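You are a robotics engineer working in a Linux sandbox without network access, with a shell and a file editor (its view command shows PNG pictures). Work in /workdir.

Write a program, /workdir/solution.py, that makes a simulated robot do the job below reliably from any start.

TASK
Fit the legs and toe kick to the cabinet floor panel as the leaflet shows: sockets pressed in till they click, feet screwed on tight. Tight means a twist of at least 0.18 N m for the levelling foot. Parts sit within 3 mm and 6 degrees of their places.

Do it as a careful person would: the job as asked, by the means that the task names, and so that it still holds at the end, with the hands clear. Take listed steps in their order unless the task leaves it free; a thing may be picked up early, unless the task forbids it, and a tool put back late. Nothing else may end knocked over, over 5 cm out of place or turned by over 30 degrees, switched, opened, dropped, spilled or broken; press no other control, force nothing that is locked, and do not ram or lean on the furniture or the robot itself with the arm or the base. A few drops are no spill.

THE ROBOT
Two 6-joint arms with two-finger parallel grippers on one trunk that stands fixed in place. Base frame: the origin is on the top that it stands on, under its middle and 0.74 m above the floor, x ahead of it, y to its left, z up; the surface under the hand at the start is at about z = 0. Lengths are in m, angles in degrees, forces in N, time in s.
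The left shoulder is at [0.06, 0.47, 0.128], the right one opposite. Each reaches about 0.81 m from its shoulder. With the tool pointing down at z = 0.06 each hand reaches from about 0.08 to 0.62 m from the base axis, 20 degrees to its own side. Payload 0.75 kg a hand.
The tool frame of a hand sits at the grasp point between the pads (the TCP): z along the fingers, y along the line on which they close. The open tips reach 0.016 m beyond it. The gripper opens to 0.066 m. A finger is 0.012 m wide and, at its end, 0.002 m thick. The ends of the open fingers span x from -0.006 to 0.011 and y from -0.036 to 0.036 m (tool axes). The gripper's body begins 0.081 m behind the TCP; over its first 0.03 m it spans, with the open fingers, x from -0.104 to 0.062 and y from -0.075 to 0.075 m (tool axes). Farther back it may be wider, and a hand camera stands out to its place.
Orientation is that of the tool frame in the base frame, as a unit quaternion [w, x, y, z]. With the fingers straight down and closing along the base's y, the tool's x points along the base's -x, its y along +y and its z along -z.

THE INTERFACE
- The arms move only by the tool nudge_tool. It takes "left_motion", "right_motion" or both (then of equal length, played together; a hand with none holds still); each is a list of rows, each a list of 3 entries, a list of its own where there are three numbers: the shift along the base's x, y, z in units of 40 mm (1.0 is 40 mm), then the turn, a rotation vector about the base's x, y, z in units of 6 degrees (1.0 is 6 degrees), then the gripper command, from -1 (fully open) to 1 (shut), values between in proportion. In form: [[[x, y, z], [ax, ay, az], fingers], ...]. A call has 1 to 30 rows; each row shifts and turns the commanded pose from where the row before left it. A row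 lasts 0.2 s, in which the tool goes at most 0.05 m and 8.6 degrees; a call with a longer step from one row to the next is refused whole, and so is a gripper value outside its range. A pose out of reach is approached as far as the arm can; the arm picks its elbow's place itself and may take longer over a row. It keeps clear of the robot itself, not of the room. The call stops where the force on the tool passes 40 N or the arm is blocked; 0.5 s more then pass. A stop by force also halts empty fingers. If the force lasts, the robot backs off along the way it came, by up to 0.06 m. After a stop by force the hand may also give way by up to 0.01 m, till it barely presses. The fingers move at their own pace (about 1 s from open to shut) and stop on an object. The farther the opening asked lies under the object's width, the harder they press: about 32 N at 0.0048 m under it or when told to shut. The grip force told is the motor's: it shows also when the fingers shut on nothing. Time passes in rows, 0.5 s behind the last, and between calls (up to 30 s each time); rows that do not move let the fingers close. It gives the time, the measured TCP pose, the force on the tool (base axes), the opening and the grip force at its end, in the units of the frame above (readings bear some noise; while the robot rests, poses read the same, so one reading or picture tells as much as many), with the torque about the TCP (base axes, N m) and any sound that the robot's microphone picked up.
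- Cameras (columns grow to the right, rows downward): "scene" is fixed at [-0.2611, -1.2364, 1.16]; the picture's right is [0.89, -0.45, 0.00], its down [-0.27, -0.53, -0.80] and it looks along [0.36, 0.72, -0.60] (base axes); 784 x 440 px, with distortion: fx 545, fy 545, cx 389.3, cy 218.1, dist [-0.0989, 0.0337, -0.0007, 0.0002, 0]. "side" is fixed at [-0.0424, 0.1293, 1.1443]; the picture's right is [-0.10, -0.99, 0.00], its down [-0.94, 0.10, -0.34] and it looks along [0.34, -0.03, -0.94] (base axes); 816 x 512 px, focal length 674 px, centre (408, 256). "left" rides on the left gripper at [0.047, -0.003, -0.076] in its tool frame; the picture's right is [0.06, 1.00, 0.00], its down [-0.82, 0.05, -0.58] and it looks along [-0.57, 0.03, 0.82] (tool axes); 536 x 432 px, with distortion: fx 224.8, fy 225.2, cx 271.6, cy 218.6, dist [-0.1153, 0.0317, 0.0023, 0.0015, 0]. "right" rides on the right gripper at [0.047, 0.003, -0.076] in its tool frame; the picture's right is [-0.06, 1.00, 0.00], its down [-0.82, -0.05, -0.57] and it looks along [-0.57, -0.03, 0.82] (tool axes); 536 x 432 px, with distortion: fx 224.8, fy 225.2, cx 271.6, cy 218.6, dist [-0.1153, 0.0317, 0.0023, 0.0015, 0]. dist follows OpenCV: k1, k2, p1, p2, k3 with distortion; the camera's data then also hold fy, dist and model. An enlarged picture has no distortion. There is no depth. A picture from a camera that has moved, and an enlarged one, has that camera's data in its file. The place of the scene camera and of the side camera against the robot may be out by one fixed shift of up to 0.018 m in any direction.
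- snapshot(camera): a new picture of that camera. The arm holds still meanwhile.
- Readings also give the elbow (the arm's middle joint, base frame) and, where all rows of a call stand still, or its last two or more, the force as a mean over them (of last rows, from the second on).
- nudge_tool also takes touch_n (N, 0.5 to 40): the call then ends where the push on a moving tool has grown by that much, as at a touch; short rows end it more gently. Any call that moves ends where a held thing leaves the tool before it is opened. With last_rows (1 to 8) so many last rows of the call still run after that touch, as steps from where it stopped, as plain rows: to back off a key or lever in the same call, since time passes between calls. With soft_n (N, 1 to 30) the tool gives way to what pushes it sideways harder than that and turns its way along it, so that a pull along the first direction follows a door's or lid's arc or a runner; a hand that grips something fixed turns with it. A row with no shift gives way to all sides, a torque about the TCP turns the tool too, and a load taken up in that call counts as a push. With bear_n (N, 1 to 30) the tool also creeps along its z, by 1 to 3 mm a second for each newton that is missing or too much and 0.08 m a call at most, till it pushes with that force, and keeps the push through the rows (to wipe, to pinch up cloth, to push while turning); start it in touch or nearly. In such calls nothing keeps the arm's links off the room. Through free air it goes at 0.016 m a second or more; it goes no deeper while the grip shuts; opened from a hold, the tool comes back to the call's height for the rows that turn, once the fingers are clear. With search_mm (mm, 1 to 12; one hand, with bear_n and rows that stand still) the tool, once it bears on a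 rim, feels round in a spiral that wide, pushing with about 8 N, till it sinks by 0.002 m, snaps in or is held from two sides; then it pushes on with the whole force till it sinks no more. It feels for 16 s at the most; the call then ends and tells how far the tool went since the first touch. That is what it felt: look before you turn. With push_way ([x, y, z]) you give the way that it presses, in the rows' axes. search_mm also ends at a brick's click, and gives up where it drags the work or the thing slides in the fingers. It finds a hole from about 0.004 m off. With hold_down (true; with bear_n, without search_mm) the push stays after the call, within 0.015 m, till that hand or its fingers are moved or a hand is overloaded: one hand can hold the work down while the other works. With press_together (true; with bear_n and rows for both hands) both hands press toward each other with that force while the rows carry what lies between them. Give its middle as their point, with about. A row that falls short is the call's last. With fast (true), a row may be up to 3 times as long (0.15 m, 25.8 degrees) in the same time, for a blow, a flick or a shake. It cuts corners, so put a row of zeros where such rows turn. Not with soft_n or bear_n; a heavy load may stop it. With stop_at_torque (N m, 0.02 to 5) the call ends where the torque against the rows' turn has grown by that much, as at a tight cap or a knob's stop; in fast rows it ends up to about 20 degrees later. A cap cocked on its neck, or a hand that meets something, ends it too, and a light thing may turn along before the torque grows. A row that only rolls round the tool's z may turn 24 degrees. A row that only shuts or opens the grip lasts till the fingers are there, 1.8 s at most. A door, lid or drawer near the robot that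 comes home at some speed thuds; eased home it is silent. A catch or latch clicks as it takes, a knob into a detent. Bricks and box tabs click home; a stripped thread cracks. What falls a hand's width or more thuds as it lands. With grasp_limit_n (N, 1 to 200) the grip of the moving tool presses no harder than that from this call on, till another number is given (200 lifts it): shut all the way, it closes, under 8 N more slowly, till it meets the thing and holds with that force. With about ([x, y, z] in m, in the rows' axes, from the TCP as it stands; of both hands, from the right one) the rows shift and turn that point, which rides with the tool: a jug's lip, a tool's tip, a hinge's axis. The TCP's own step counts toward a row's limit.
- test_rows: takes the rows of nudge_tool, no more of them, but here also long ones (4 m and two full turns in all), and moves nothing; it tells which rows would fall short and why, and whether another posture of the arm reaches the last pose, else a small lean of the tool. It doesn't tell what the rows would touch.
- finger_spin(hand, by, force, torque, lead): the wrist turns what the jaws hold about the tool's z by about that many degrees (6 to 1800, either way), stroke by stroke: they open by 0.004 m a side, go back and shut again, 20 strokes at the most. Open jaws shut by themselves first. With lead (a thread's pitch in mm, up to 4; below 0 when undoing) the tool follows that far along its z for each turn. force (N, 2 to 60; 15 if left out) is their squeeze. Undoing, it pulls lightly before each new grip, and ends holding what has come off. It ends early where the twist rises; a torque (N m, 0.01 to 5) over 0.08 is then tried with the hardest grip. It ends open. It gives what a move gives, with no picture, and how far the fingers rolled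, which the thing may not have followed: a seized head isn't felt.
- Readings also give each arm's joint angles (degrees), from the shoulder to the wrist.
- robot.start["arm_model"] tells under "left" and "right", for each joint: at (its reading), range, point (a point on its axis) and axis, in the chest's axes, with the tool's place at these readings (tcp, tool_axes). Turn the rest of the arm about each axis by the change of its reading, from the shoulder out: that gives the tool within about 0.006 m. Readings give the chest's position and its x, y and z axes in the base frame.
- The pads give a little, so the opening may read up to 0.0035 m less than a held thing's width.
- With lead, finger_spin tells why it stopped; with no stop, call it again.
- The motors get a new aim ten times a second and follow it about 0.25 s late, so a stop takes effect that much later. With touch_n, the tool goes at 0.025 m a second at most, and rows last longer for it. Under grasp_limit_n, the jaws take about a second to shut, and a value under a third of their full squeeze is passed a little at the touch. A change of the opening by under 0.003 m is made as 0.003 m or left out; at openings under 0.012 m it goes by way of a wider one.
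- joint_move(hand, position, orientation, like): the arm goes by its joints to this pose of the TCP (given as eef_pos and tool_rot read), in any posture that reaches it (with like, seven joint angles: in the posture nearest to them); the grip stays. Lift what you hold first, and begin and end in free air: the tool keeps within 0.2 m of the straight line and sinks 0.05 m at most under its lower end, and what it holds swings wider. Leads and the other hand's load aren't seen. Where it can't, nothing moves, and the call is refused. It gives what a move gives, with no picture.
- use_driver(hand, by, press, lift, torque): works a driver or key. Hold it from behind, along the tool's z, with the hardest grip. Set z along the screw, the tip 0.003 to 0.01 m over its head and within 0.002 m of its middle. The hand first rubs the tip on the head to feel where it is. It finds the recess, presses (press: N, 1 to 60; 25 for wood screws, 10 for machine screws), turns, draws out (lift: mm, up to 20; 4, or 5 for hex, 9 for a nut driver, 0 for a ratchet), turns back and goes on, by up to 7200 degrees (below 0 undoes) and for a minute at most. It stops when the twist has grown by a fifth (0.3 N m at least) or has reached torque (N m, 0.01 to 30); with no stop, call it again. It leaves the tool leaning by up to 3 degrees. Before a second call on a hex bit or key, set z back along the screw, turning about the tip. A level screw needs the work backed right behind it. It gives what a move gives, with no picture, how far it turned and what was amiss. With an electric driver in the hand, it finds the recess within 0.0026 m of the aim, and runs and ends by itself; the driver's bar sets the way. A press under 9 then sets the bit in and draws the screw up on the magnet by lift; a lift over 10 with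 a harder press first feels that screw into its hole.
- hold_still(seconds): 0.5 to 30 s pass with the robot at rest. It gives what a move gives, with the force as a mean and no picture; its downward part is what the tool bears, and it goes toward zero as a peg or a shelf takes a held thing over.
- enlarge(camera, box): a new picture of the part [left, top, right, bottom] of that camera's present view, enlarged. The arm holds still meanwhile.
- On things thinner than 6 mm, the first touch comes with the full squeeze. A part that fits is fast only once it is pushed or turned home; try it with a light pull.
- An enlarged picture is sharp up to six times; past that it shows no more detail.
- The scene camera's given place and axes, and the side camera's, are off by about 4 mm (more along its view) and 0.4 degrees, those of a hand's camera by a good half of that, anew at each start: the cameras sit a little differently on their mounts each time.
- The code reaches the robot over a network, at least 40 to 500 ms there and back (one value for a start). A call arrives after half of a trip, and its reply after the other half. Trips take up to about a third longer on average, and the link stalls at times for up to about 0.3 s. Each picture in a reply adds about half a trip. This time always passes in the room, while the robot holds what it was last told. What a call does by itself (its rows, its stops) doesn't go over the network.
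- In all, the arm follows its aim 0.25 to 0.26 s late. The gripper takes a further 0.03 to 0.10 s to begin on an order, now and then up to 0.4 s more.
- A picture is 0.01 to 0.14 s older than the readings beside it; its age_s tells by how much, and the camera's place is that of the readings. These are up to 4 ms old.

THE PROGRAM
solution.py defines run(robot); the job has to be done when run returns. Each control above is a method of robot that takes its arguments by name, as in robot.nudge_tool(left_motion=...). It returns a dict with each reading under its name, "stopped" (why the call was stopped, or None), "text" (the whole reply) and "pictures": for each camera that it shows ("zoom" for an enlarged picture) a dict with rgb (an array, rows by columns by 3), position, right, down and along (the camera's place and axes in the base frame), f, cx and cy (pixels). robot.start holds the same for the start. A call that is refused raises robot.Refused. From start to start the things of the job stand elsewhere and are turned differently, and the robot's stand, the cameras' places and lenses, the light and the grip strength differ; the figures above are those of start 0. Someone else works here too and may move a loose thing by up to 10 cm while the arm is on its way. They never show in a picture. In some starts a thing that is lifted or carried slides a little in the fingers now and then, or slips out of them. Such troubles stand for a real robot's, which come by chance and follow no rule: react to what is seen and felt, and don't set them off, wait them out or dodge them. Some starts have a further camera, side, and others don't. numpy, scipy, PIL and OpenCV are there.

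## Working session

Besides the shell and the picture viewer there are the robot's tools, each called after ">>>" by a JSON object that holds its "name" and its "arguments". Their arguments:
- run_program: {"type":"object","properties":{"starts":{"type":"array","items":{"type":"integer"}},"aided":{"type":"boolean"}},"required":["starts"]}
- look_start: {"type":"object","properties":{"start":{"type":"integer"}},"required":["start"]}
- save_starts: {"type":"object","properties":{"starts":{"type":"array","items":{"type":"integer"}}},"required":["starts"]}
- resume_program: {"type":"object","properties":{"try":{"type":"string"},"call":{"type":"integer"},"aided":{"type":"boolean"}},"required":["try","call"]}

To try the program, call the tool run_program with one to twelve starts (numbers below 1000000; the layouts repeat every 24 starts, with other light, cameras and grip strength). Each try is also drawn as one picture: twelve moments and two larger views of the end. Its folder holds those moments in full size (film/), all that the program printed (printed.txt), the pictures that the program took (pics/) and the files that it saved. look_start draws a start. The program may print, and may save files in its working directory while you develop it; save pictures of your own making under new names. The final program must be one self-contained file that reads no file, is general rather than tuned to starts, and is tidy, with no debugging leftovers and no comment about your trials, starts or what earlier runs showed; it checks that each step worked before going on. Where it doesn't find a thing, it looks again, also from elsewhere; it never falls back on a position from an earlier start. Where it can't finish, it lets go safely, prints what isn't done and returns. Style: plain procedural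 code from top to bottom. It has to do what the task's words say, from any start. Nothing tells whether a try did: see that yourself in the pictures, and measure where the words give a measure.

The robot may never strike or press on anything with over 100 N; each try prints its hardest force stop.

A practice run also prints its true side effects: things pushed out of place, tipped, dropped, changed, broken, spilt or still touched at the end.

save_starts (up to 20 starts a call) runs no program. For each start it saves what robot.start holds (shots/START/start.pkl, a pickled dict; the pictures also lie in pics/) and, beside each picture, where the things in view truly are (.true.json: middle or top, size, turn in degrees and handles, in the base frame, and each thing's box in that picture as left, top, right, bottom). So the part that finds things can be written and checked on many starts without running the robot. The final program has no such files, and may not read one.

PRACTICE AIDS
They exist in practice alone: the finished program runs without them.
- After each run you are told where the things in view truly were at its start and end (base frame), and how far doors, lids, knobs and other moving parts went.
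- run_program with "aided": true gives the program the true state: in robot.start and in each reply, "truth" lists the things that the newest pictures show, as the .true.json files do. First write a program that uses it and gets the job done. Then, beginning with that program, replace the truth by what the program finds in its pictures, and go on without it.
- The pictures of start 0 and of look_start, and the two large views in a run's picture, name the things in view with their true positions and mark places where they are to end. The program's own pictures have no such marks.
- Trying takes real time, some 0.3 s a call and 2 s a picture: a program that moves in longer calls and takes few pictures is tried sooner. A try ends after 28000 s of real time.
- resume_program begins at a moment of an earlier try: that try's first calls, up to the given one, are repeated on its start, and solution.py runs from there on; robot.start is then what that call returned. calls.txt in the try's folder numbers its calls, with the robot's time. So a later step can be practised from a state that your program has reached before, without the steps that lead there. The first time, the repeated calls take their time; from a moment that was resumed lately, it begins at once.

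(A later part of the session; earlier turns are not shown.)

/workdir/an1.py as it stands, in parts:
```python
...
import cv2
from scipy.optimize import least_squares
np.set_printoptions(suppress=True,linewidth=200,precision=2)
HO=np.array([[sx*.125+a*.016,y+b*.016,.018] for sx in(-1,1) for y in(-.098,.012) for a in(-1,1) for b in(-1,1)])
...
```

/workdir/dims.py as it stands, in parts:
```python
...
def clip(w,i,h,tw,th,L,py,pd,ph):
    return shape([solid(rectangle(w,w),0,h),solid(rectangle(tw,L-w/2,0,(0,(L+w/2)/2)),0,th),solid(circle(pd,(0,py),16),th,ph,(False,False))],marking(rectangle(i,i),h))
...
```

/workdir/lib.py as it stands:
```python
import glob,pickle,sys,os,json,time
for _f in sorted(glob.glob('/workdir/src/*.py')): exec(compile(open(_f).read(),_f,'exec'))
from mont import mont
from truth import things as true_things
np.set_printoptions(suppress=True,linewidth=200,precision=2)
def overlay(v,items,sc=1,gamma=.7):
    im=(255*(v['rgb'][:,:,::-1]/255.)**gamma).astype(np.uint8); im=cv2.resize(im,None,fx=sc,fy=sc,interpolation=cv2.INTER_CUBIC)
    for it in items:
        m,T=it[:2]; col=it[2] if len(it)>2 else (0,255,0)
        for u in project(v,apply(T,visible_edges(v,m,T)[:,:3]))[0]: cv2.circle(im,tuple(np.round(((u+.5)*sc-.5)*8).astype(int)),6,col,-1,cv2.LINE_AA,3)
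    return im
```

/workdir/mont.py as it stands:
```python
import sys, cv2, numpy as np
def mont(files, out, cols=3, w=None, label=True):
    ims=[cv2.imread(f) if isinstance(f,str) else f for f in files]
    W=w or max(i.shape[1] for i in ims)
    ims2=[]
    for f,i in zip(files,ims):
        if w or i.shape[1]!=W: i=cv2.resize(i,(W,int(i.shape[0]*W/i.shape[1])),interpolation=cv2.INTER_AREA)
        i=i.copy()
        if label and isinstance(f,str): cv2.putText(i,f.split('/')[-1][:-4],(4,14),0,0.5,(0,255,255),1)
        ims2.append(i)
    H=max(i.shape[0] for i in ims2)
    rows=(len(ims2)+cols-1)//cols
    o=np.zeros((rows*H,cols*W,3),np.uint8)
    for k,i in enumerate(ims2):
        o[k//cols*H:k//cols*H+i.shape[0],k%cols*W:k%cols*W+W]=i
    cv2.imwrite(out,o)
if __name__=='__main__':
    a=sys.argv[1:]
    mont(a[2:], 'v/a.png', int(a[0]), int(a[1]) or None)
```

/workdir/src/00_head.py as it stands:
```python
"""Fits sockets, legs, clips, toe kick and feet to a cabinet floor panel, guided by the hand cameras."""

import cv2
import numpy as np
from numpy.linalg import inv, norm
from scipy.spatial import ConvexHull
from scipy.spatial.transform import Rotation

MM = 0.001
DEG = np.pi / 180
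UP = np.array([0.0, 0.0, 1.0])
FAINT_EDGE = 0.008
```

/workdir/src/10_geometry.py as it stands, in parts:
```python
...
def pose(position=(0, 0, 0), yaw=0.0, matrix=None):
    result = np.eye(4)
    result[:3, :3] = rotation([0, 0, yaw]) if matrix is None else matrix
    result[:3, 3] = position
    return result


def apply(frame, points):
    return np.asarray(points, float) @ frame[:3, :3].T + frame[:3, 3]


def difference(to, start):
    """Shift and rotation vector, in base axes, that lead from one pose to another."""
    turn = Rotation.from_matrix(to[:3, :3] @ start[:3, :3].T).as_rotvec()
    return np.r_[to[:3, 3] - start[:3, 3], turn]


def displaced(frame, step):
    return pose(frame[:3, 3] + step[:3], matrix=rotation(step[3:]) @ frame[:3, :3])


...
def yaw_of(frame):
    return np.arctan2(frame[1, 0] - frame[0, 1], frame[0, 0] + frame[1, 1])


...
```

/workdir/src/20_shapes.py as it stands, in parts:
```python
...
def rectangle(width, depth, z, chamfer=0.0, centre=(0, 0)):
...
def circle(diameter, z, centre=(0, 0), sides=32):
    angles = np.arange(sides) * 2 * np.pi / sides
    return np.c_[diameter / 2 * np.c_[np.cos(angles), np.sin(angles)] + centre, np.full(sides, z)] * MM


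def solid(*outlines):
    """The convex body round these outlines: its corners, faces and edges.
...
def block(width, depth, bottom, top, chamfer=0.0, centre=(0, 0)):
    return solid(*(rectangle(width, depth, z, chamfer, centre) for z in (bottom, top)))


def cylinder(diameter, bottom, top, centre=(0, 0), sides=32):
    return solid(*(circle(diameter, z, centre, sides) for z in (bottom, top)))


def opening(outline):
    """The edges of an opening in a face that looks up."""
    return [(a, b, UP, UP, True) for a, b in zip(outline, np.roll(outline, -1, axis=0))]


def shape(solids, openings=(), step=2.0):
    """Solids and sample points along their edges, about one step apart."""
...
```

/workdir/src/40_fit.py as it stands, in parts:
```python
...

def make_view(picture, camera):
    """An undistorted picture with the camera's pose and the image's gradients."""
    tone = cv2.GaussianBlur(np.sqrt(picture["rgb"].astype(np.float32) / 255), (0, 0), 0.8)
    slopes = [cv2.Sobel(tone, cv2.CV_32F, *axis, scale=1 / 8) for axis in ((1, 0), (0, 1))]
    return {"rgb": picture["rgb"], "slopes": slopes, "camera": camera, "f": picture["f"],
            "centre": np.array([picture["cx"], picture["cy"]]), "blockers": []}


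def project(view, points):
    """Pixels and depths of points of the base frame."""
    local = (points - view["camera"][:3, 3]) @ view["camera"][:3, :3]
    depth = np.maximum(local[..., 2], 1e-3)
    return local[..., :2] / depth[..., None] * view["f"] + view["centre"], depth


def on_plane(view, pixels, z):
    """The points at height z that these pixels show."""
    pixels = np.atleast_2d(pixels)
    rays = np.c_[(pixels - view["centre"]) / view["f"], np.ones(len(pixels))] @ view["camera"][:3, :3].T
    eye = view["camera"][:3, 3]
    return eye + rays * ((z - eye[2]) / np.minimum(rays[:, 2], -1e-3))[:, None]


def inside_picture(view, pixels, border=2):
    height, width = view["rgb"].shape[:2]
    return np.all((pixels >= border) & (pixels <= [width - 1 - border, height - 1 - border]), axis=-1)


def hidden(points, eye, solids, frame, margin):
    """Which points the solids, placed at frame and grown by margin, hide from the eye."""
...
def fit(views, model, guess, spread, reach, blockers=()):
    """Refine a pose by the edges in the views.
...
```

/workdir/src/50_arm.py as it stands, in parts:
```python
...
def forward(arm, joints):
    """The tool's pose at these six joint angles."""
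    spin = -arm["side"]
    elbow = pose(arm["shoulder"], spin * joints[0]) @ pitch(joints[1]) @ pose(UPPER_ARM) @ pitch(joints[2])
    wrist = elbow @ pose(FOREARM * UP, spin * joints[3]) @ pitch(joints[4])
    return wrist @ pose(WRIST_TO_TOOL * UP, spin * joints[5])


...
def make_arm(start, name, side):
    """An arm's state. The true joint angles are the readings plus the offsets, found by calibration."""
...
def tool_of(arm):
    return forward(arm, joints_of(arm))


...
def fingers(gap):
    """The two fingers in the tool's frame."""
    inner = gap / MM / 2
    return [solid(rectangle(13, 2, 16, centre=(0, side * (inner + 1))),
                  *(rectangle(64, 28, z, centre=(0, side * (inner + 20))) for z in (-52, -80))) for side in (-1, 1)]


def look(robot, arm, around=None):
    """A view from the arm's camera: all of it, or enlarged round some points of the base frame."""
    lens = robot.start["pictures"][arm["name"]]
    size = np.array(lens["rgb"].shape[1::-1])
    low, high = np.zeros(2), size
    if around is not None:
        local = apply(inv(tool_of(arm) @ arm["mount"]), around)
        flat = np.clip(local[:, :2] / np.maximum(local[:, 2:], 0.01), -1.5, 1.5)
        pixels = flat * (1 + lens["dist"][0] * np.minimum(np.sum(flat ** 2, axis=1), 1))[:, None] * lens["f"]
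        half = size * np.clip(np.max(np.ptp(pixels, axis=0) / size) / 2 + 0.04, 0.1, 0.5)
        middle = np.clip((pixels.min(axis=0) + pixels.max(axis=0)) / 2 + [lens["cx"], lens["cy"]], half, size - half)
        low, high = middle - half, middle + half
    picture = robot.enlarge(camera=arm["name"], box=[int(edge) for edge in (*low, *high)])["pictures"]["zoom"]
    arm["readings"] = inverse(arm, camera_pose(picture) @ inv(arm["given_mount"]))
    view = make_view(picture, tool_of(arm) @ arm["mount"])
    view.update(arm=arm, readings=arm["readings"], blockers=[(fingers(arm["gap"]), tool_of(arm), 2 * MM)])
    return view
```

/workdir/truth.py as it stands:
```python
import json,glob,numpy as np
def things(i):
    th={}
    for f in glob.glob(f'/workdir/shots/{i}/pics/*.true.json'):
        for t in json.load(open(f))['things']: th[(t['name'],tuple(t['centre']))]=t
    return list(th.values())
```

```bash
cd /workdir && python3 - <<'E'
s=open('src/50_arm.py').read()
s=s.replace('''    view = make_view(picture, tool_of(arm) @ arm["mount"])
    view.update(arm=arm, readings=arm["readings"], blockers=[(fingers(arm["gap"]), tool_of(arm), 2 * MM)])
    return view
''','''    return aligned(make_view(picture) | {"arm": arm, "readings": arm["readings"], "fingers": fingers(arm["gap"])})


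def aligned(view):
    """The view with its camera and the fingers in it placed by the arm's present calibration."""
    arm = view["arm"]
    tool = forward(arm, view["readings"] + arm["offsets"])
    return view | {"camera": tool @ arm["mount"], "blockers": [(view["fingers"], tool, 2 * MM)]}
''')
open('src/50_arm.py','w').write(s)
s=open('src/40_fit.py').read()
s=s.replace('''def make_view(picture, camera):
    """An undistorted picture with the camera's pose and the image's gradients."""''','''def make_view(picture):
    """An undistorted picture with its lens and its gradients."""''')
s=s.replace('''    return {"rgb": picture["rgb"], "slopes": slopes, "camera": camera, "f": picture["f"],
            "centre": np.array([picture["cx"], picture["cy"]]), "blockers": []}''','''    return {"rgb": picture["rgb"], "slopes": slopes, "f": picture["f"], "centre": np.array([picture["cx"], picture["cy"]])}''')
open('src/40_fit.py','w').write(s)
s=open('src/00_head.py').read()
s=s.replace('from scipy.spatial import','from scipy.optimize import least_squares\nfrom scipy.spatial import')
open('src/00_head.py','w').write(s)
E
cat > src/30_parts.py <<'E'


# ---------------------------------------------------------------- the things of the job

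PANEL_TOP = 18 * MM
SITES = [(-125, 12), (125, 12), (-125, -98), (125, -98)]
HOLES = [(x + dx, y + dy) for x, y in SITES for dx in (-16, 16) for dy in (-16, 16)]
EYES = [(-125, -19.3), (125, -19.3)]

SHAPES = {
    "panel": shape([block(340, 280, 0, 18)],
                   [edge for hole in HOLES for edge in opening(circle(8.3, 18, hole, 12))], step=5),
    "socket": shape([block(56, 56, 9.5, 14.5, 6), cylinder(52, 14.5, 35)], opening(rectangle(34, 34, 35))),
    "leg": shape([block(30, 30, 0, 68, 2.9), cylinder(25.4, 68, 88)]),
    "clip": shape([block(40, 40, 0, 14), block(14, 25, 0, 6.6, centre=(0, 32.5)),
                   solid(circle(7.8, 6.6, (0, 38), 12), circle(7.8, 24, (0, 38), 12), circle(3, 30, (0, 38), 12))],
                  opening(rectangle(31, 31, 14))),
    "foot": shape([cylinder(52.5, 25, 35.5), cylinder(35, 0, 25)]),
    "board": shape([block(340, 16, 0, 92)] + [cylinder(17.8, 38, 53, eye, 16) for eye in EYES]
                   + [block(40, 1.5, 35, 54.5, centre=(x, -8.75)) for x, _ in EYES],
                   [edge for eye in EYES for edge in opening(circle(9.5, 53, eye, 12))], step=3),
}
E
cat > src/60_search.py <<'E'


# ---------------------------------------------------------------- searching the table

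CELL = 3 * MM
GRID = np.stack(np.meshgrid(np.arange(-0.06, 0.8, CELL), np.arange(-0.75, 0.81, CELL), indexing="ij"), axis=-1)
WHITE, GREY, ORANGE = range(3)


def colour_masks(view):
    """Which pixels are white, grey to black and orange, judged against the wood of the table, and which count."""
    tone = np.log(cv2.GaussianBlur(view["rgb"].astype(np.float32), (0, 0), 0.7) + 6)
    warmth, redness, light = tone[..., 0] - tone[..., 2], tone[..., 0] - tone[..., 1], tone[..., 1]
    height, width = light.shape
    pixels = np.stack(np.meshgrid(np.arange(1.5, width, 4), np.arange(1.5, height, 4)), axis=-1)
    ground = on_plane(view, pixels.reshape(-1, 2), 0)
    solids, place, margin = view["blockers"][0]
    free = ~hidden(ground, view["camera"][:3, 3], solids, place, margin).reshape(pixels.shape[:2])
    free = cv2.resize(free.astype(np.float32), (width, height)) > 0.9
    lit = free & (light > np.percentile(light[free], 25))
    wood = lit & (warmth > np.percentile(warmth[lit], 90) - 0.2)
    plain = warmth < np.median(warmth[wood]) - 0.22
    bright = tone[..., 2] > np.median(tone[..., 2][wood]) + 0.15
    orange = (redness > np.median(redness[wood]) + 0.28) & ~plain
    return np.dstack([plain & bright, plain & ~bright, orange, free]).astype(np.float32) * free[..., None]


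def evidence(views, z):
    """For each cell of the grid at height z, the share of the views that show each colour there."""
    points = np.dstack([GRID, np.full(GRID.shape[:2], z)]).astype(np.float32)
    total = np.zeros((*GRID.shape[:2], 4), np.float32)
    for view in views:
        if "masks" not in view:
            view["masks"] = colour_masks(view)
        pixels, _ = project(view, points)
        offset = points - view["camera"][:3, 3].astype(np.float32)
        weight = (offset[..., 2] ** 2 / np.sum(offset ** 2, axis=2)) ** 2
        total += cv2.remap(view["masks"], pixels.astype(np.float32), None, cv2.INTER_LINEAR) * weight[..., None]
    return total[..., :3] / (total[..., 3:] + 0.02)
E
cat > off.py <<'E'
from lib import *
def load(run):
    st,out=pickle.load(open(f'runs/{run}/z.pkl','rb'))
    arms={n:make_arm(st,n,s) for n,s in(('left',1),('right',-1))}
    V=[aligned(make_view(p)|{'arm':arms[n],'readings':q,'fingers':fingers(.066),'tag':t}) for n,t,q,p in out]
    return st,arms,V
def tpose(t):
    T=pose([*t['centre'][:2],t['foot_top_z'][0]],t['yaw']*DEG)
    if t['name'].endswith('clip'): T=T@pose([0,-.0125,0])
    if t['name'].endswith('board'): T=T@pose([0,.01,0])
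    return t['name'].split()[-1],T
E
python3 - <<'E'
from off import *
L=[]
for run,ks in (('010_start9',(2,4,6,10)),('010_start21',(3,17,20,27))):
    st,arms,V=load(run)
    for k in ks:
        m=colour_masks(V[k]); L.append(V[k]['rgb'][:,:,::-1]); im=(m[...,[0]]*[255,255,255]+m[...,[1]]*[200,100,0]+m[...,[2]]*[0,100,255]+(1-m[...,[3]])*[60,60,60]).astype(np.uint8); L.append(im)
mont(L,'v/a.png',4,400)
E
```

```text
(no output)
```

View /workdir/v/a.png

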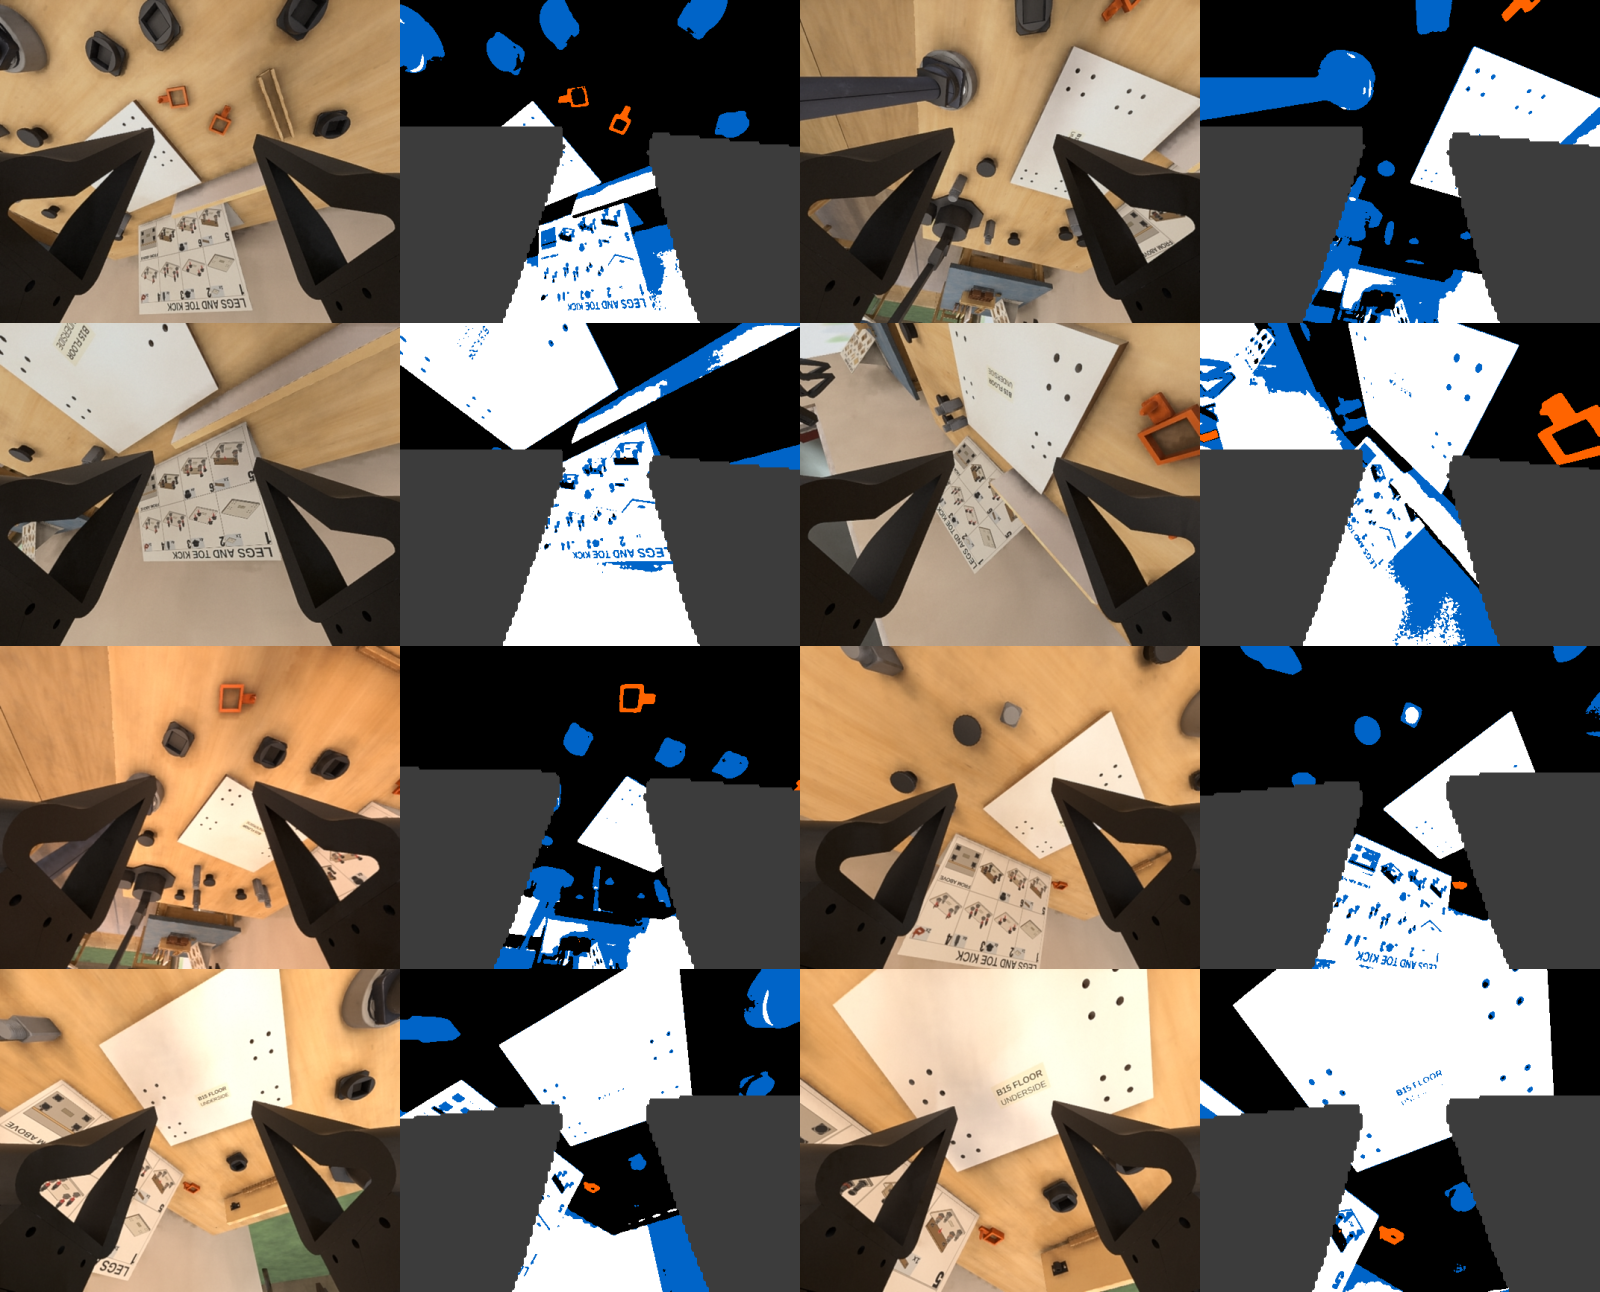

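```bash
cd /workdir && sed -i 's/rectangle(64, 28, z, centre=(0, side \* (inner + 20)))/rectangle(60, 28, z, centre=(0, side * (inner + 20)))/' src/50_arm.py && cat >> src/60_search.py <<'E'


def candidates(views, probes, symmetry, count, maps):
    """The places on the table at which the views best agree with the probes, best first, with their scores.

    A probe is (points at one height, colours, whether they are to show there). maps keeps the evidence by height.
    """
    reach = max(norm(points[:, :2], axis=1).max() for points, _, _ in probes)
    border = int(reach / CELL) + 1
    layers = []
    for points, colours, wanted in probes:
        z = points[0, 2]
        if z not in maps:
            maps[z] = evidence(views, z)
        layers.append(np.pad(maps[z][..., colours].sum(axis=2), border) * (1 if wanted else -1) / len(points))
    rows, columns = GRID.shape[:2]
    best, best_yaw = np.full((rows, columns), -np.inf), np.zeros((rows, columns))
    for yaw in np.arange(0, symmetry - 1e-6, min(3 * CELL / reach, 15 * DEG)):
        score = np.full((rows, columns), sum(not wanted for _, _, wanted in probes), np.float32)
        for (points, _, _), layer in zip(probes, layers):
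            for i, j in np.round(apply(pose(yaw=yaw), points)[:, :2] / CELL).astype(int) + border:
                score += layer[i:i + rows, j:j + columns]
        best_yaw[score > best] = yaw
        best = np.maximum(best, score)
    found = []
    for _ in range(count):
        cell = np.unravel_index(best.argmax(), best.shape)
        found.append((pose([*GRID[cell], 0], best_yaw[cell]), best[cell] / len(probes)))
        best[norm(GRID - GRID[cell], axis=2) < 35 * MM] = -np.inf
    return found
E
cat > src/55_calib.py <<'E'


# ---------------------------------------------------------------- calibration

def along(outline, count):
    """So many points on each side of an outline."""
    shares = (np.arange(count) + 0.5) / count
    return np.concatenate([outline + share * (np.roll(outline, -1, axis=0) - outline) for share in shares])


def sight_panel(view, guess):
    """The panel's pose as one view shows it, with its covariance; None if it isn't seen well."""
    spread = [25 * MM] * 3 + [6 * DEG] * 3
    guesses = [guess]
    for attempt in range(2):
        fits = [fit([view], SHAPES["panel"], start, spread, reach * MM) for start in guesses for reach in (8, 20)]
        frame, share, covariance = max(fits, key=lambda result: result[1])
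        holes = apply(frame, np.c_[HOLES, np.full(len(HOLES), 18)] * MM)
        pixels = project(view, holes)[0].round().astype(int)
        pixels = pixels[inside_picture(view, pixels) & ~hidden(holes, view["camera"][:3, 3], *view["blockers"][0])]
        paper = cv2.dilate(view["rgb"][..., 2], np.ones((25, 25)))[pixels[:, 1], pixels[:, 0]]
        dark = view["rgb"][pixels[:, 1], pixels[:, 0], 2] < 0.7 * paper
        if share > 0.55 and dark.sum() >= max(6, 0.75 * len(dark)):
            return frame, covariance
        if attempt == 0:
            guesses = [place @ pose(yaw=turn) for place, _ in candidates([view], PANEL_PROBES, np.pi, 3, {})
                       for turn in (0, np.pi)]
    return None


def calibrate(arms, panel, sightings):
    """Find the joint offsets, the camera mounts and the panel's place that explain all sightings of the panel."""
    def set_up(values):
        for arm, own in zip(arms, values[3:].reshape(2, 12)):
            arm["offsets"], arm["mount"] = own[:6], displaced(arm["given_mount"], own[6:])
        return pose([*values[:2], 0], values[2])

    def misfit(values):
        place, terms = set_up(values), [values[3:] / spread]
        for view, frame, covariance in sightings:
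            expected = view["camera"] @ inv(aligned(view)["camera"]) @ place
            terms.append(np.linalg.solve(np.linalg.cholesky(covariance + wobble), difference(expected, frame)))
        return np.concatenate(terms)

    spread = np.tile([3 * DEG] * 6 + [1.5 * MM] * 3 + [0.25 * DEG] * 3, 2)
    wobble = np.diag([0.4 * MM] * 3 + [0.1 * DEG] * 3) ** 2
    start = np.r_[panel[:2, 3], yaw_of(panel), np.zeros(24)]
    start = least_squares(misfit, start, x_scale=0.01, max_nfev=8).x
    return set_up(least_squares(misfit, start, x_scale=0.01, loss="cauchy", f_scale=2, max_nfev=15).x)


PANEL_PROBES = [(along(rectangle(310, 250, 18), 5), [0], True), (along(rectangle(370, 310, 18), 5), [0], False)]
E
cat > t1.py <<'E'
from off import *
def calib(run,verbose=True):
    st,arms,V=load(run); A=list(arms.values()); panel=pose([.33,.04,0]); S=[]
    for v in [v for v in V if v['tag']=='calib']:
        v=aligned(v); t=time.time(); s=sight_panel(v,panel)
        if s is None: print('  none'); continue
        if verbose: print('  ',(difference(s[0],panel)/([MM]*3+[DEG]*3)).round(1),np.sqrt(np.diag(s[1]))/([MM]*3+[DEG]*3),round(time.time()-t,1))
        S.append((v,*s)); panel=calibrate(A,s[0] if len(S)==1 else panel,S)
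    tp=[tpose(t)[1] for t in st['truth'] if 'panel' in t['name']][0]
    print(run,len(S),'panel err',difference(panel,tp)/([MM]*3+[DEG]*3))
    for a in A: print('   off',a['offsets']/DEG,'mount',a['mount'][:3,3]/MM,'given',a['given_mount'][:3,3]/MM,difference(a['mount'],a['given_mount'])[3:]/DEG)
    R=np.array([difference(v['camera']@inv(aligned(v)['camera'])@panel,f)/([MM]*3+[DEG]*3) for v,f,c in S]); print('   rms',np.sqrt((R**2).mean(0)))
    V=[aligned(v) for v in V]
    for v in V: v.pop('masks',0)
    pickle.dump((st,arms,V,panel),open(f'runs/{run}/cal.pkl','wb'))
for r in sys.argv[1:]: calib(r,len(sys.argv)<3)
E
time python3 t1.py 010_start9; time python3 t1.py 010_start{2,4,12,14,21}
```

```text
  none
  none
   [ 28.3 -93.2  15.1   7.1  -1.1 -93.8] [0.44 0.29 0.4  0.18 0.17 0.16] 0.3
   [ 7.2  4.   4.4 -0.4 -0.9  0.4] [0.25 0.28 0.38 0.19 0.18 0.14] 0.0
   [ 0.   1.  -1.1  0.1 -0.2  0. ] [0.24 0.44 0.87 0.35 0.26 0.11] 0.0
   [0.3 0.4 0.2 0.3 0.2 0.1] [0.29 0.33 0.64 0.22 0.3  0.13] 0.0
  none
  none
   [ 20.9 -15.8   7.3  -4.   -1.1  -0.4] [0.26 0.31 0.32 0.21 0.16 0.14] 0.3
   [-4.2  4.9  2.6  0.2  0.  -0.4] [0.3  0.39 0.27 0.22 0.23 0.09] 0.0
   [-0.1 -0.9 -0.2 -0.4 -0.3 -0.2] [0.25 0.43 0.61 0.41 0.28 0.12] 0.0
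   [ 0.2 -0.  -0.6 -0.  -0.6 -0.4] [0.28 0.23 0.6  0.28 0.32 0.13] 0.0
010_start9 8 panel err [11.44  0.56  0.    0.    0.    0.93]
   off [-1.76 -0.29  0.05  3.94 -1.66  4.08] mount [ 46.45  -4.73 -76.45] given [ 46.9   -4.61 -76.14] [-0.02 -0.3  -0.02]
   off [-0.13 -0.17  0.19  1.05 -3.65  0.26] mount [ 47.4    0.66 -75.67] given [ 46.1    2.62 -75.5 ] [-0.08  0.02  0.03]
   rms [0.17 0.25 0.35 0.28 0.16 0.11]
  none
010_start2 11 panel err [3.05 2.71 0.   0.   0.   0.46]
   off [-0.99  0.1   0.    0.81  0.45  1.39] mount [ 47.73  -2.27 -74.98] given [ 48.29  -3.02 -75.79] [-0.1  -0.02 -0.02]
   off [-0.98 -0.55  0.04  3.51 -0.8   0.3 ] mount [ 47.53   2.5  -76.25] given [ 47.25   2.59 -75.28] [-0.4  -0.08  0.  ]
   rms [0.45 0.92 0.35 0.29 0.28 0.24]
  none
010_start4 11 panel err [2.61 0.49 0.   0.   0.   0.28]
   off [-1.22 -0.38  0.02  3.    0.72 -1.62] mount [ 47.89  -4.19 -77.38] given [ 45.84  -3.85 -76.03] [0.14 0.07 0.02]
   off [-1.06 -0.24 -0.17  2.13  0.87  0.23] mount [ 47.59   2.19 -77.09] given [ 46.41   3.18 -75.71] [-0.13 -0.05  0.02]
   rms [0.51 0.52 0.14 0.17 0.26 0.25]
010_start12 12 panel err [-5.75  1.6   0.    0.    0.    1.05]
   off [-0.59 -0.11  0.06  0.86  1.77 -0.87] mount [ 48.87  -4.21 -73.31] given [ 48.34  -3.12 -75.8 ] [-0.01 -0.    0.03]
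   off [ 0.77  0.37 -0.04 -1.18  0.32 -0.54] mount [ 44.06   3.59 -72.32] given [ 47.12   2.25 -75.78] [-0.08 -0.14 -0.03]
   rms [0.25 0.39 0.34 0.11 0.08 0.06]
010_start14 12 panel err [ 0.26  0.13  0.    0.    0.   -0.71]
   off [ 0.44  0.18 -0.16 -1.19  0.47 -0.49] mount [ 46.25  -3.84 -73.46] given [ 45.66  -3.87 -75.84] [ 0.16 -0.03  0.  ]
   off [-1.11 -0.22  0.12  2.29  1.28  0.6 ] mount [ 45.77   0.96 -72.89] given [ 46.87   3.05 -75.18] [-0.08 -0.18  0.04]
   rms [0.59 0.36 0.25 0.14 0.1  0.07]
  none
  none
  none
010_start21 9 panel err [ 5.8  -4.16  0.    0.    0.   -0.9 ]
   off [ 0.13 -0.08  0.02  2.45 -3.37 -1.73] mount [ 46.09  -2.26 -75.94] given [ 45.64  -1.86 -75.84] [-0.02 -0.08  0.02]
   off [-0.84 -0.14  0.06 -0.4   0.15  1.25] mount [ 49.4    3.97 -76.83] given [ 47.25   3.53 -75.28] [-0.02 -0.09  0.  ]
   rms [0.27 0.21 0.14 0.05 0.12 0.03]
real	0m4.359s
user	0m4.078s
sys	0m0.456s

real	0m17.796s
user	0m16.717s
sys	0m1.252s
```

```bash
cd /workdir && python3 - <<'E'
from off import *
L=[]
for run,ks in (('010_start9',(0,1,6,7)),('010_start2',(0,1,4,8))):
    st,arms,V,panel=pickle.load(open(f'runs/{run}/cal.pkl','rb')); C=[v for v in V if v['tag']=='calib']
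    for k in ks:
        f,sh,c=fit([C[k]],SHAPES['panel'],panel,[.02]*3+[.1]*3,.008); print(sh,difference(f,panel)/([MM]*3+[DEG]*3))
        L.append(overlay(C[k],[(SHAPES['panel'],f)],1)[:330])
mont(L,'v/a.png',3)
E
```

```text
0.9618621618728446 [-0.21 -0.2   0.07 -0.11  0.24  0.02]
0.9487543047172359 [-0.17  1.16 -0.17 -0.    0.08  0.1 ]
0.9835174668664662 [-0.82 -0.35 -0.57 -0.29 -0.63 -0.31]
0.981038127624234 [ 0.44 -0.76 -0.63 -0.57 -0.63 -0.51]
0.9818656569999694 [-1.02  0.15 -0.14 -0.12 -0.02 -0.07]
0.9192319590544523 [-0.23  0.12 -0.05 -0.02 -0.    0.07]
0.9883845432877356 [ 0.08 -0.11 -0.01  0.07  0.08  0.01]
0.9328756361576449 [-0.   -0.01 -0.34 -0.03  0.19 -0.13]
```

View /workdir/v/a.png

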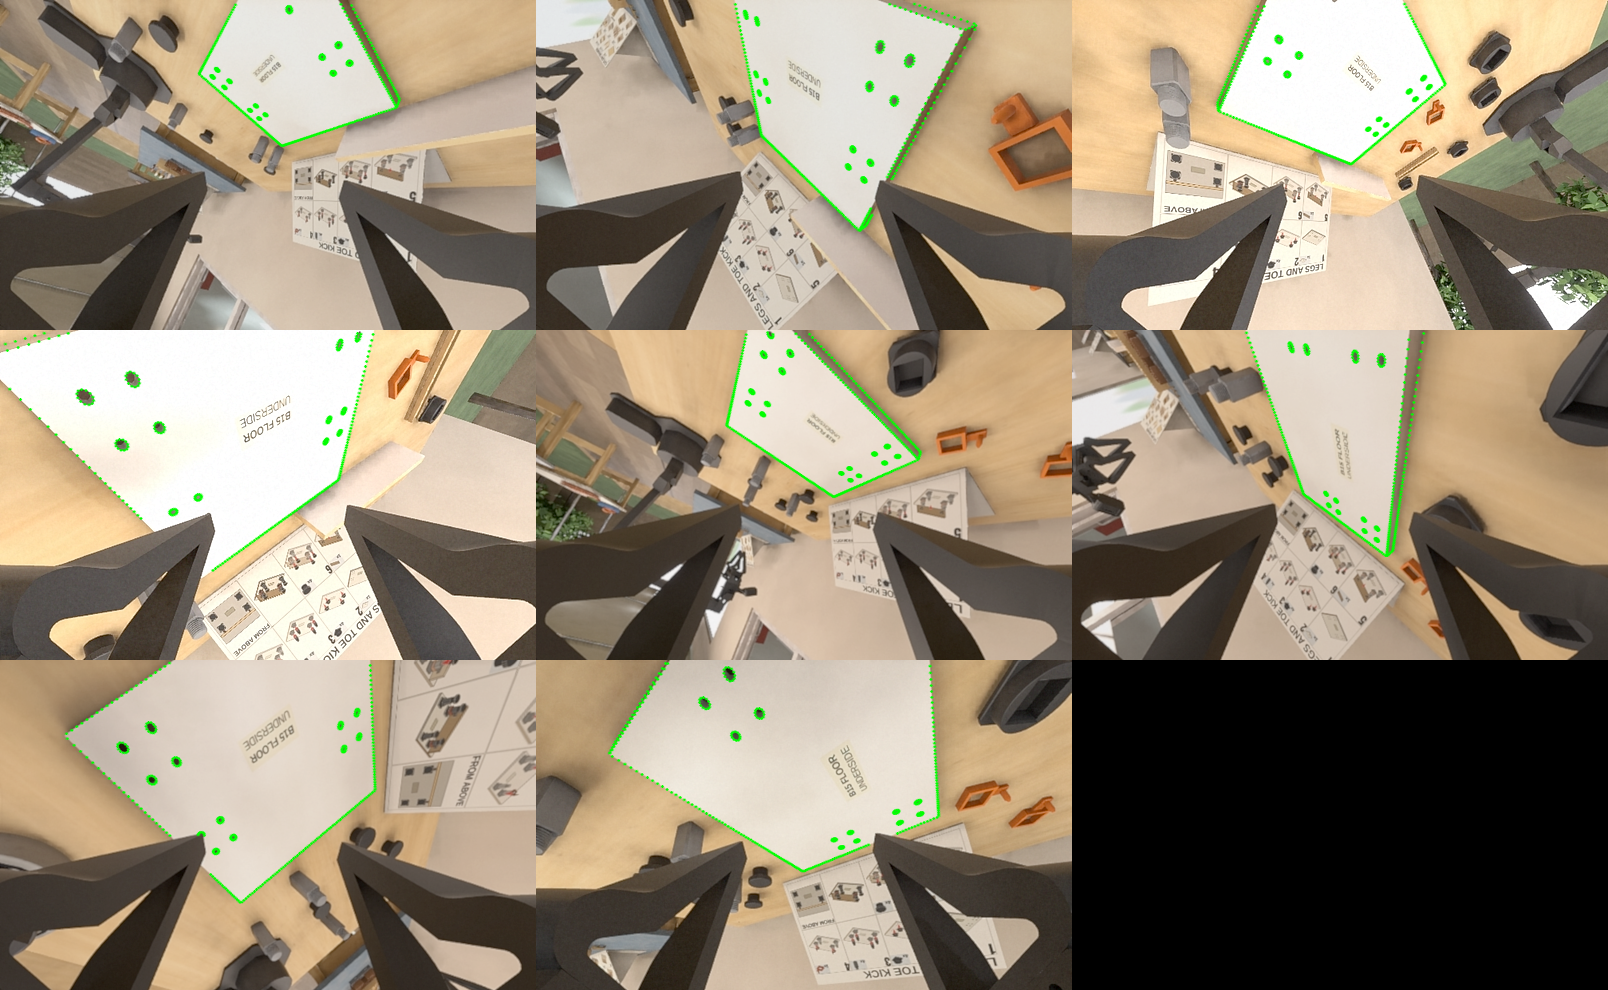

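```bash
cd /workdir && cat > src/65_calib.py <<'E'


# ---------------------------------------------------------------- calibration

def hole_marks(view, frame):
    """The panel's holes that show as dark spots where this pose puts them: their places on it and their pixels."""
    holes = np.c_[HOLES, np.full(len(HOLES), PANEL_TOP / MM)] * MM
    pixels, depth = project(view, apply(frame, holes))
    shown = inside_picture(view, pixels, 14) & ~hidden(apply(frame, holes), view["camera"][:3, 3], *view["blockers"][0])
    marks = []
    for hole, pixel, radius in zip(holes[shown], pixels[shown], 8 * MM * view["f"] / depth[shown]):
        size = 2 * int(radius + 1) + 1
        patch = cv2.getRectSubPix(view["rgb"][..., 2].astype(np.float32), (size, size), tuple(pixel))
        dark = np.clip((0.85 - patch / np.percentile(patch, 75)) / 0.4, 0, 1)
        offsets = np.arange(size) - size // 2
        shift = np.array([dark.sum(axis=0) @ offsets, dark.sum(axis=1) @ offsets]) / max(dark.sum(), 1e-6)
        if dark.max() > 0.4 and dark.mean() < 0.4 and norm(shift) < radius / 3:
            marks.append(np.r_[hole, pixel + shift])
    return np.array(marks) if len(marks) >= max(6, 0.7 * shown.sum()) else None


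def sight_panel(view, guess):
    """The panel's pose in one view and the marks of its holes, or None."""
    def guesses():
        yield guess
        for place, _ in candidates([view], "panel", 3, {}):
            yield from (place, place @ pose(yaw=np.pi))

    for start in guesses():
        for reach in (8 * MM, 20 * MM):
            frame, share, _ = fit([view], SHAPES["panel"], start, [25 * MM] * 3 + [6 * DEG] * 3, reach)
            marks = hole_marks(view, frame) if share > 0.7 else None
            if marks is not None:
                return frame, marks
    return None


def calibrate(arms, panel, sightings):
    """Find the joint offsets, the camera mounts and the panel's place that explain all sightings of its holes."""
    def set_up(values):
        for arm, own in zip(arms, values[3:].reshape(2, 12)):
            arm["offsets"], arm["mount"] = own[:6], displaced(arm["given_mount"], own[6:])
        return pose([*values[:2], 0], values[2])

    def misfit(values):
        place = set_up(values)
        misses = [project(aligned(view), apply(place, marks[:, :3]))[0] - marks[:, 3:] for view, marks in sightings]
        return np.r_[np.concatenate(misses).ravel() / 0.4, values[3:] / spread]

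    spread = np.tile([1.5 * DEG] * 3 + [3 * DEG] * 3 + [1.5 * MM] * 3 + [0.25 * DEG] * 3, 2)
    start = least_squares(misfit, np.r_[panel[:2, 3], yaw_of(panel), np.zeros(24)], x_scale=0.01, max_nfev=10).x
    return set_up(least_squares(misfit, start, x_scale=0.01, loss="soft_l1", f_scale=2, max_nfev=10).x)
E
rm src/55_calib.py
python3 - <<'E'
s=open('/workdir/src/60_search.py').read()
s=s.replace('''def candidates(views, probes, symmetry, count, maps):
    """The places on the table at which the views best agree with the probes, best first, with their scores.

    A probe is (points at one height, colours, whether they are to show there). maps keeps the evidence by height.
    """
''','''def candidates(views, kind, count, maps):
    """The likeliest poses of a thing on the table, best first, with their scores. maps keeps the evidence by height."""
    symmetry, probes = PROBES[kind]
''').replace("WHITE, GREY, ORANGE = range(3)\n",'''WHITE, GREY, ORANGE, PLAIN = [0], [1], [2], [0, 1]


def along(outline, count):
    """So many points on each side of an outline."""
    shares = (np.arange(count) + 0.5) / count
    return np.concatenate([outline + share * (np.roll(outline, -1, axis=0) - outline) for share in shares])


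# For each kind: the turns to try, and probes as (points at one height, colours, whether they are to show there).
PROBES = {
    "panel": (np.pi, [(along(rectangle(310, 250, 18), 5), WHITE, True), (along(rectangle(370, 310, 18), 5), WHITE, False)]),
}
''')
open('/workdir/src/60_search.py','w').write(s)
E
cat > t1.py <<'E'
from off import *
def calib(run,verbose=True):
    st,arms,V=load(run); A=list(arms.values()); panel=pose([.33,.04,0]); S=[]
    todo=[v for v in V if v['tag']=='calib']
    for p in range(2):
      rest=[]
      for v in todo:
        s=sight_panel(aligned(v),panel)
        if s is None: rest.append(v); continue
        S.append((v,s[1])); panel=calibrate(A,s[0] if len(S)==1 else panel,S)
      print('rest',len(rest),end=' '); todo=rest
    tp=[tpose(t)[1] for t in st['truth'] if 'panel' in t['name']][0]
    print(run,len(S),'panel err',difference(panel,tp)/([MM]*3+[DEG]*3))
    for a in A: print('   off',a['offsets']/DEG,'mount',a['mount'][:3,3]/MM,'given',a['given_mount'][:3,3]/MM,difference(a['mount'],a['given_mount'])[3:]/DEG)
    print('   rms',np.array([np.sqrt(((project(aligned(v),apply(panel,m[:,:3]))[0]-m[:,3:])**2).mean()) for v,m in S]))
    V=[aligned(v) for v in V]
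    for v in V: v.pop('masks',0)
    pickle.dump((st,arms,V,panel),open(f'runs/{run}/cal.pkl','wb'))
for r in sys.argv[1:]: calib(r,len(sys.argv)<3)
E
time python3 t1.py 010_start{9,2,4,12,14,21}
```

```text
rest 4 rest 0 010_start9 12 panel err [15.32  0.8   0.    0.    0.    0.79]
   off [-2.06 -0.16 -0.27  3.88 -1.53  3.57] mount [ 45.82  -4.84 -76.15] given [ 46.9   -4.61 -76.14] [-0.06 -0.2  -0.01]
   off [-0.39 -0.2  -0.05  0.95 -3.7   0.01] mount [ 46.43  -1.45 -74.36] given [ 46.1    2.62 -75.5 ] [-0.41  0.14  0.05]
   rms [0.16 0.23 0.16 0.19 0.22 0.22 0.12 0.22 0.12 0.27 0.29 0.55]
rest 2 rest 0 010_start2 12 panel err [3.91 2.85 0.   0.   0.   0.61]
   off [-1.11  0.05  0.09  0.84  0.36  1.44] mount [ 47.83  -3.02 -75.16] given [ 48.29  -3.02 -75.79] [-0.22 -0.08 -0.01]
   off [-1.07 -0.58  0.1   3.5  -0.91  0.07] mount [ 47.68   2.88 -76.67] given [ 47.25   2.59 -75.28] [-0.38 -0.1  -0.01]
   rms [0.16 0.19 0.22 0.14 0.13 0.29 0.32 0.55 0.13 0.28 0.09 0.2 ]
rest 2 rest 0 010_start4 12 panel err [4.   0.18 0.   0.   0.   0.37]
   off [-1.37 -0.43  0.16  2.97  0.55 -1.62] mount [ 47.77  -4.48 -77.57] given [ 45.84  -3.85 -76.03] [ 0.07 -0.    0.02]
   off [-1.2  -0.28 -0.1   2.07  0.79 -0.05] mount [ 48.1    2.33 -77.23] given [ 46.41   3.18 -75.71] [-0.11 -0.18  0.02]
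   rms [0.14 0.14 0.11 0.17 0.28 0.44 0.18 0.25 0.18 0.25 0.17 0.39]
rest 0 rest 0 010_start12 12 panel err [-5.71  1.43  0.    0.    0.    0.94]
   off [-0.55 -0.26  0.18  0.82  1.69 -0.92] mount [ 49.01  -3.95 -72.76] given [ 48.34  -3.12 -75.8 ] [ 0.02 -0.03  0.02]
   off [ 0.72  0.23  0.11 -1.13  0.25 -0.47] mount [ 43.76   3.87 -72.14] given [ 47.12   2.25 -75.78] [-0.06 -0.1  -0.04]
   rms [0.17 0.23 0.22 0.19 0.13 0.14 0.12 0.32 0.22 0.18 0.19 0.17]
rest 0 rest 0 010_start14 12 panel err [ 2.26  0.95  0.    0.    0.   -0.71]
   off [ 0.17  0.25 -0.21 -1.21  0.5  -0.75] mount [ 46.71  -4.05 -74.1 ] given [ 45.66  -3.87 -75.84] [ 0.1  -0.14  0.01]
   off [-1.2  -0.53  0.32  2.22  1.1   0.54] mount [ 45.49   0.16 -70.7 ] given [ 46.87   3.05 -75.18] [-0.2  -0.17  0.05]
   rms [0.13 0.16 0.23 0.12 0.21 0.1  0.2  0.56 0.13 0.21 0.15 0.19]
rest 3 rest 0 010_start21 12 panel err [ 7.53 -4.89  0.    0.    0.   -0.94]
   off [ 0.07 -0.66  0.52  2.39 -3.72 -1.64] mount [ 46.63  -2.24 -73.1 ] given [ 45.64  -1.86 -75.84] [ 0.02 -0.18  0.02]
   off [-1.06 -0.16  0.15 -0.43  0.06  1.03] mount [ 49.95   3.9  -77.58] given [ 47.25   3.53 -75.28] [-0.06 -0.19  0.  ]
   rms [0.44 0.19 0.2  0.11 0.09 0.13 0.13 0.2  0.16 0.25 1.19 0.4 ]
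real	0m18.003s
user	0m17.226s
sys	0m0.800s
```

```bash
cd /workdir && sed -i 's/\[1.5 \* MM\] \* 3 + \[0.25 \* DEG\] \* 3/[2.5 * MM] * 3 + [0.25 * DEG] * 3/' src/65_calib.py && python3 t1.py 010_start{9,2,4,12,14,21} >/dev/null; python3 - <<'E'
from off import *
L=[]
for s in (9,2,4,12,14,21):
    st,arms,V,panel=pickle.load(open(f'runs/010_start{s}/cal.pkl','rb'))
    for n,a in arms.items():
        W=[v for v in V if v['arm']['name']==n]; im=np.percentile([v['rgb'] for v in W],70,axis=0).astype(np.uint8)
        sc=4; o=cv2.resize((255*(im[150:225,175:375,::-1]/255.)**.6).astype(np.uint8),None,fx=sc,fy=sc,interpolation=cv2.INTER_CUBIC)
        for M,col in((a['mount'],(0,255,0)),(a['given_mount'],(0,0,255))):
            v=dict(W[0],camera=M)
            for p in [(x,y,16) for x in(-6,6) for y in(-33,33)]:
                u=(project(v,np.array(p)*MM)[0]-[175,150]+.5)*sc-.5; cv2.circle(o,tuple(np.round(u).astype(int)),2,col,-1)
        L.append(np.hstack([o[:,:220],o[:,-220:]]))
mont(L,'v/a.png',4)
E
```

```text
(no output)
```

View /workdir/v/a.png

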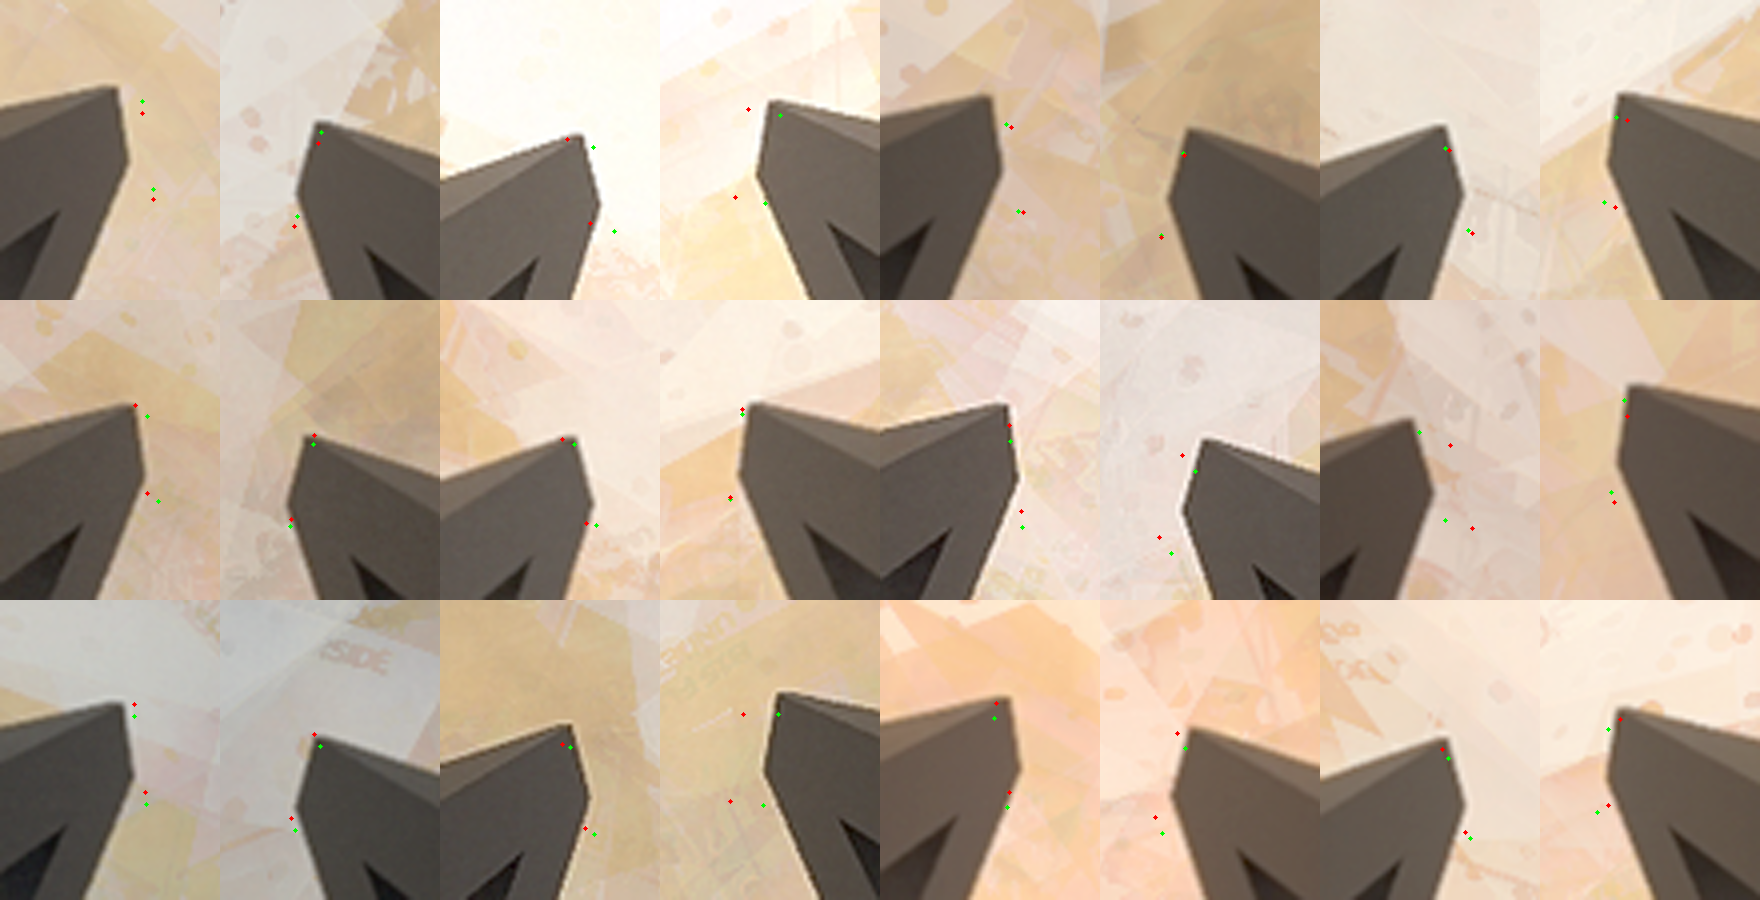

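```bash
cd /workdir && python3 - <<'E'
from off import *
L=[]
for s in (9,21,2):
    st,arms,V,panel=pickle.load(open(f'runs/010_start{s}/cal.pkl','rb'))
    for z in (.01,.032,.05,.08):
        t=time.time(); m=evidence(V,z); im=(m[...,[0]]*[255,255,255]+m[...,[1]]*[255,130,0]+m[...,[2]]*[0,100,255]).clip(0,255).astype(np.uint8)
        L.append(im[::-1,::-1]); print(round(time.time()-t,1),end=' ')
mont([L[i] for i in (0,4,8,1,5,9,2,6,10,3,7,11)],'v/a.png',3)
E
```

```text
0.6 0.2 0.2 0.2 0.6 0.2 0.2 0.2 0.6 0.2 0.2 0.2 
```

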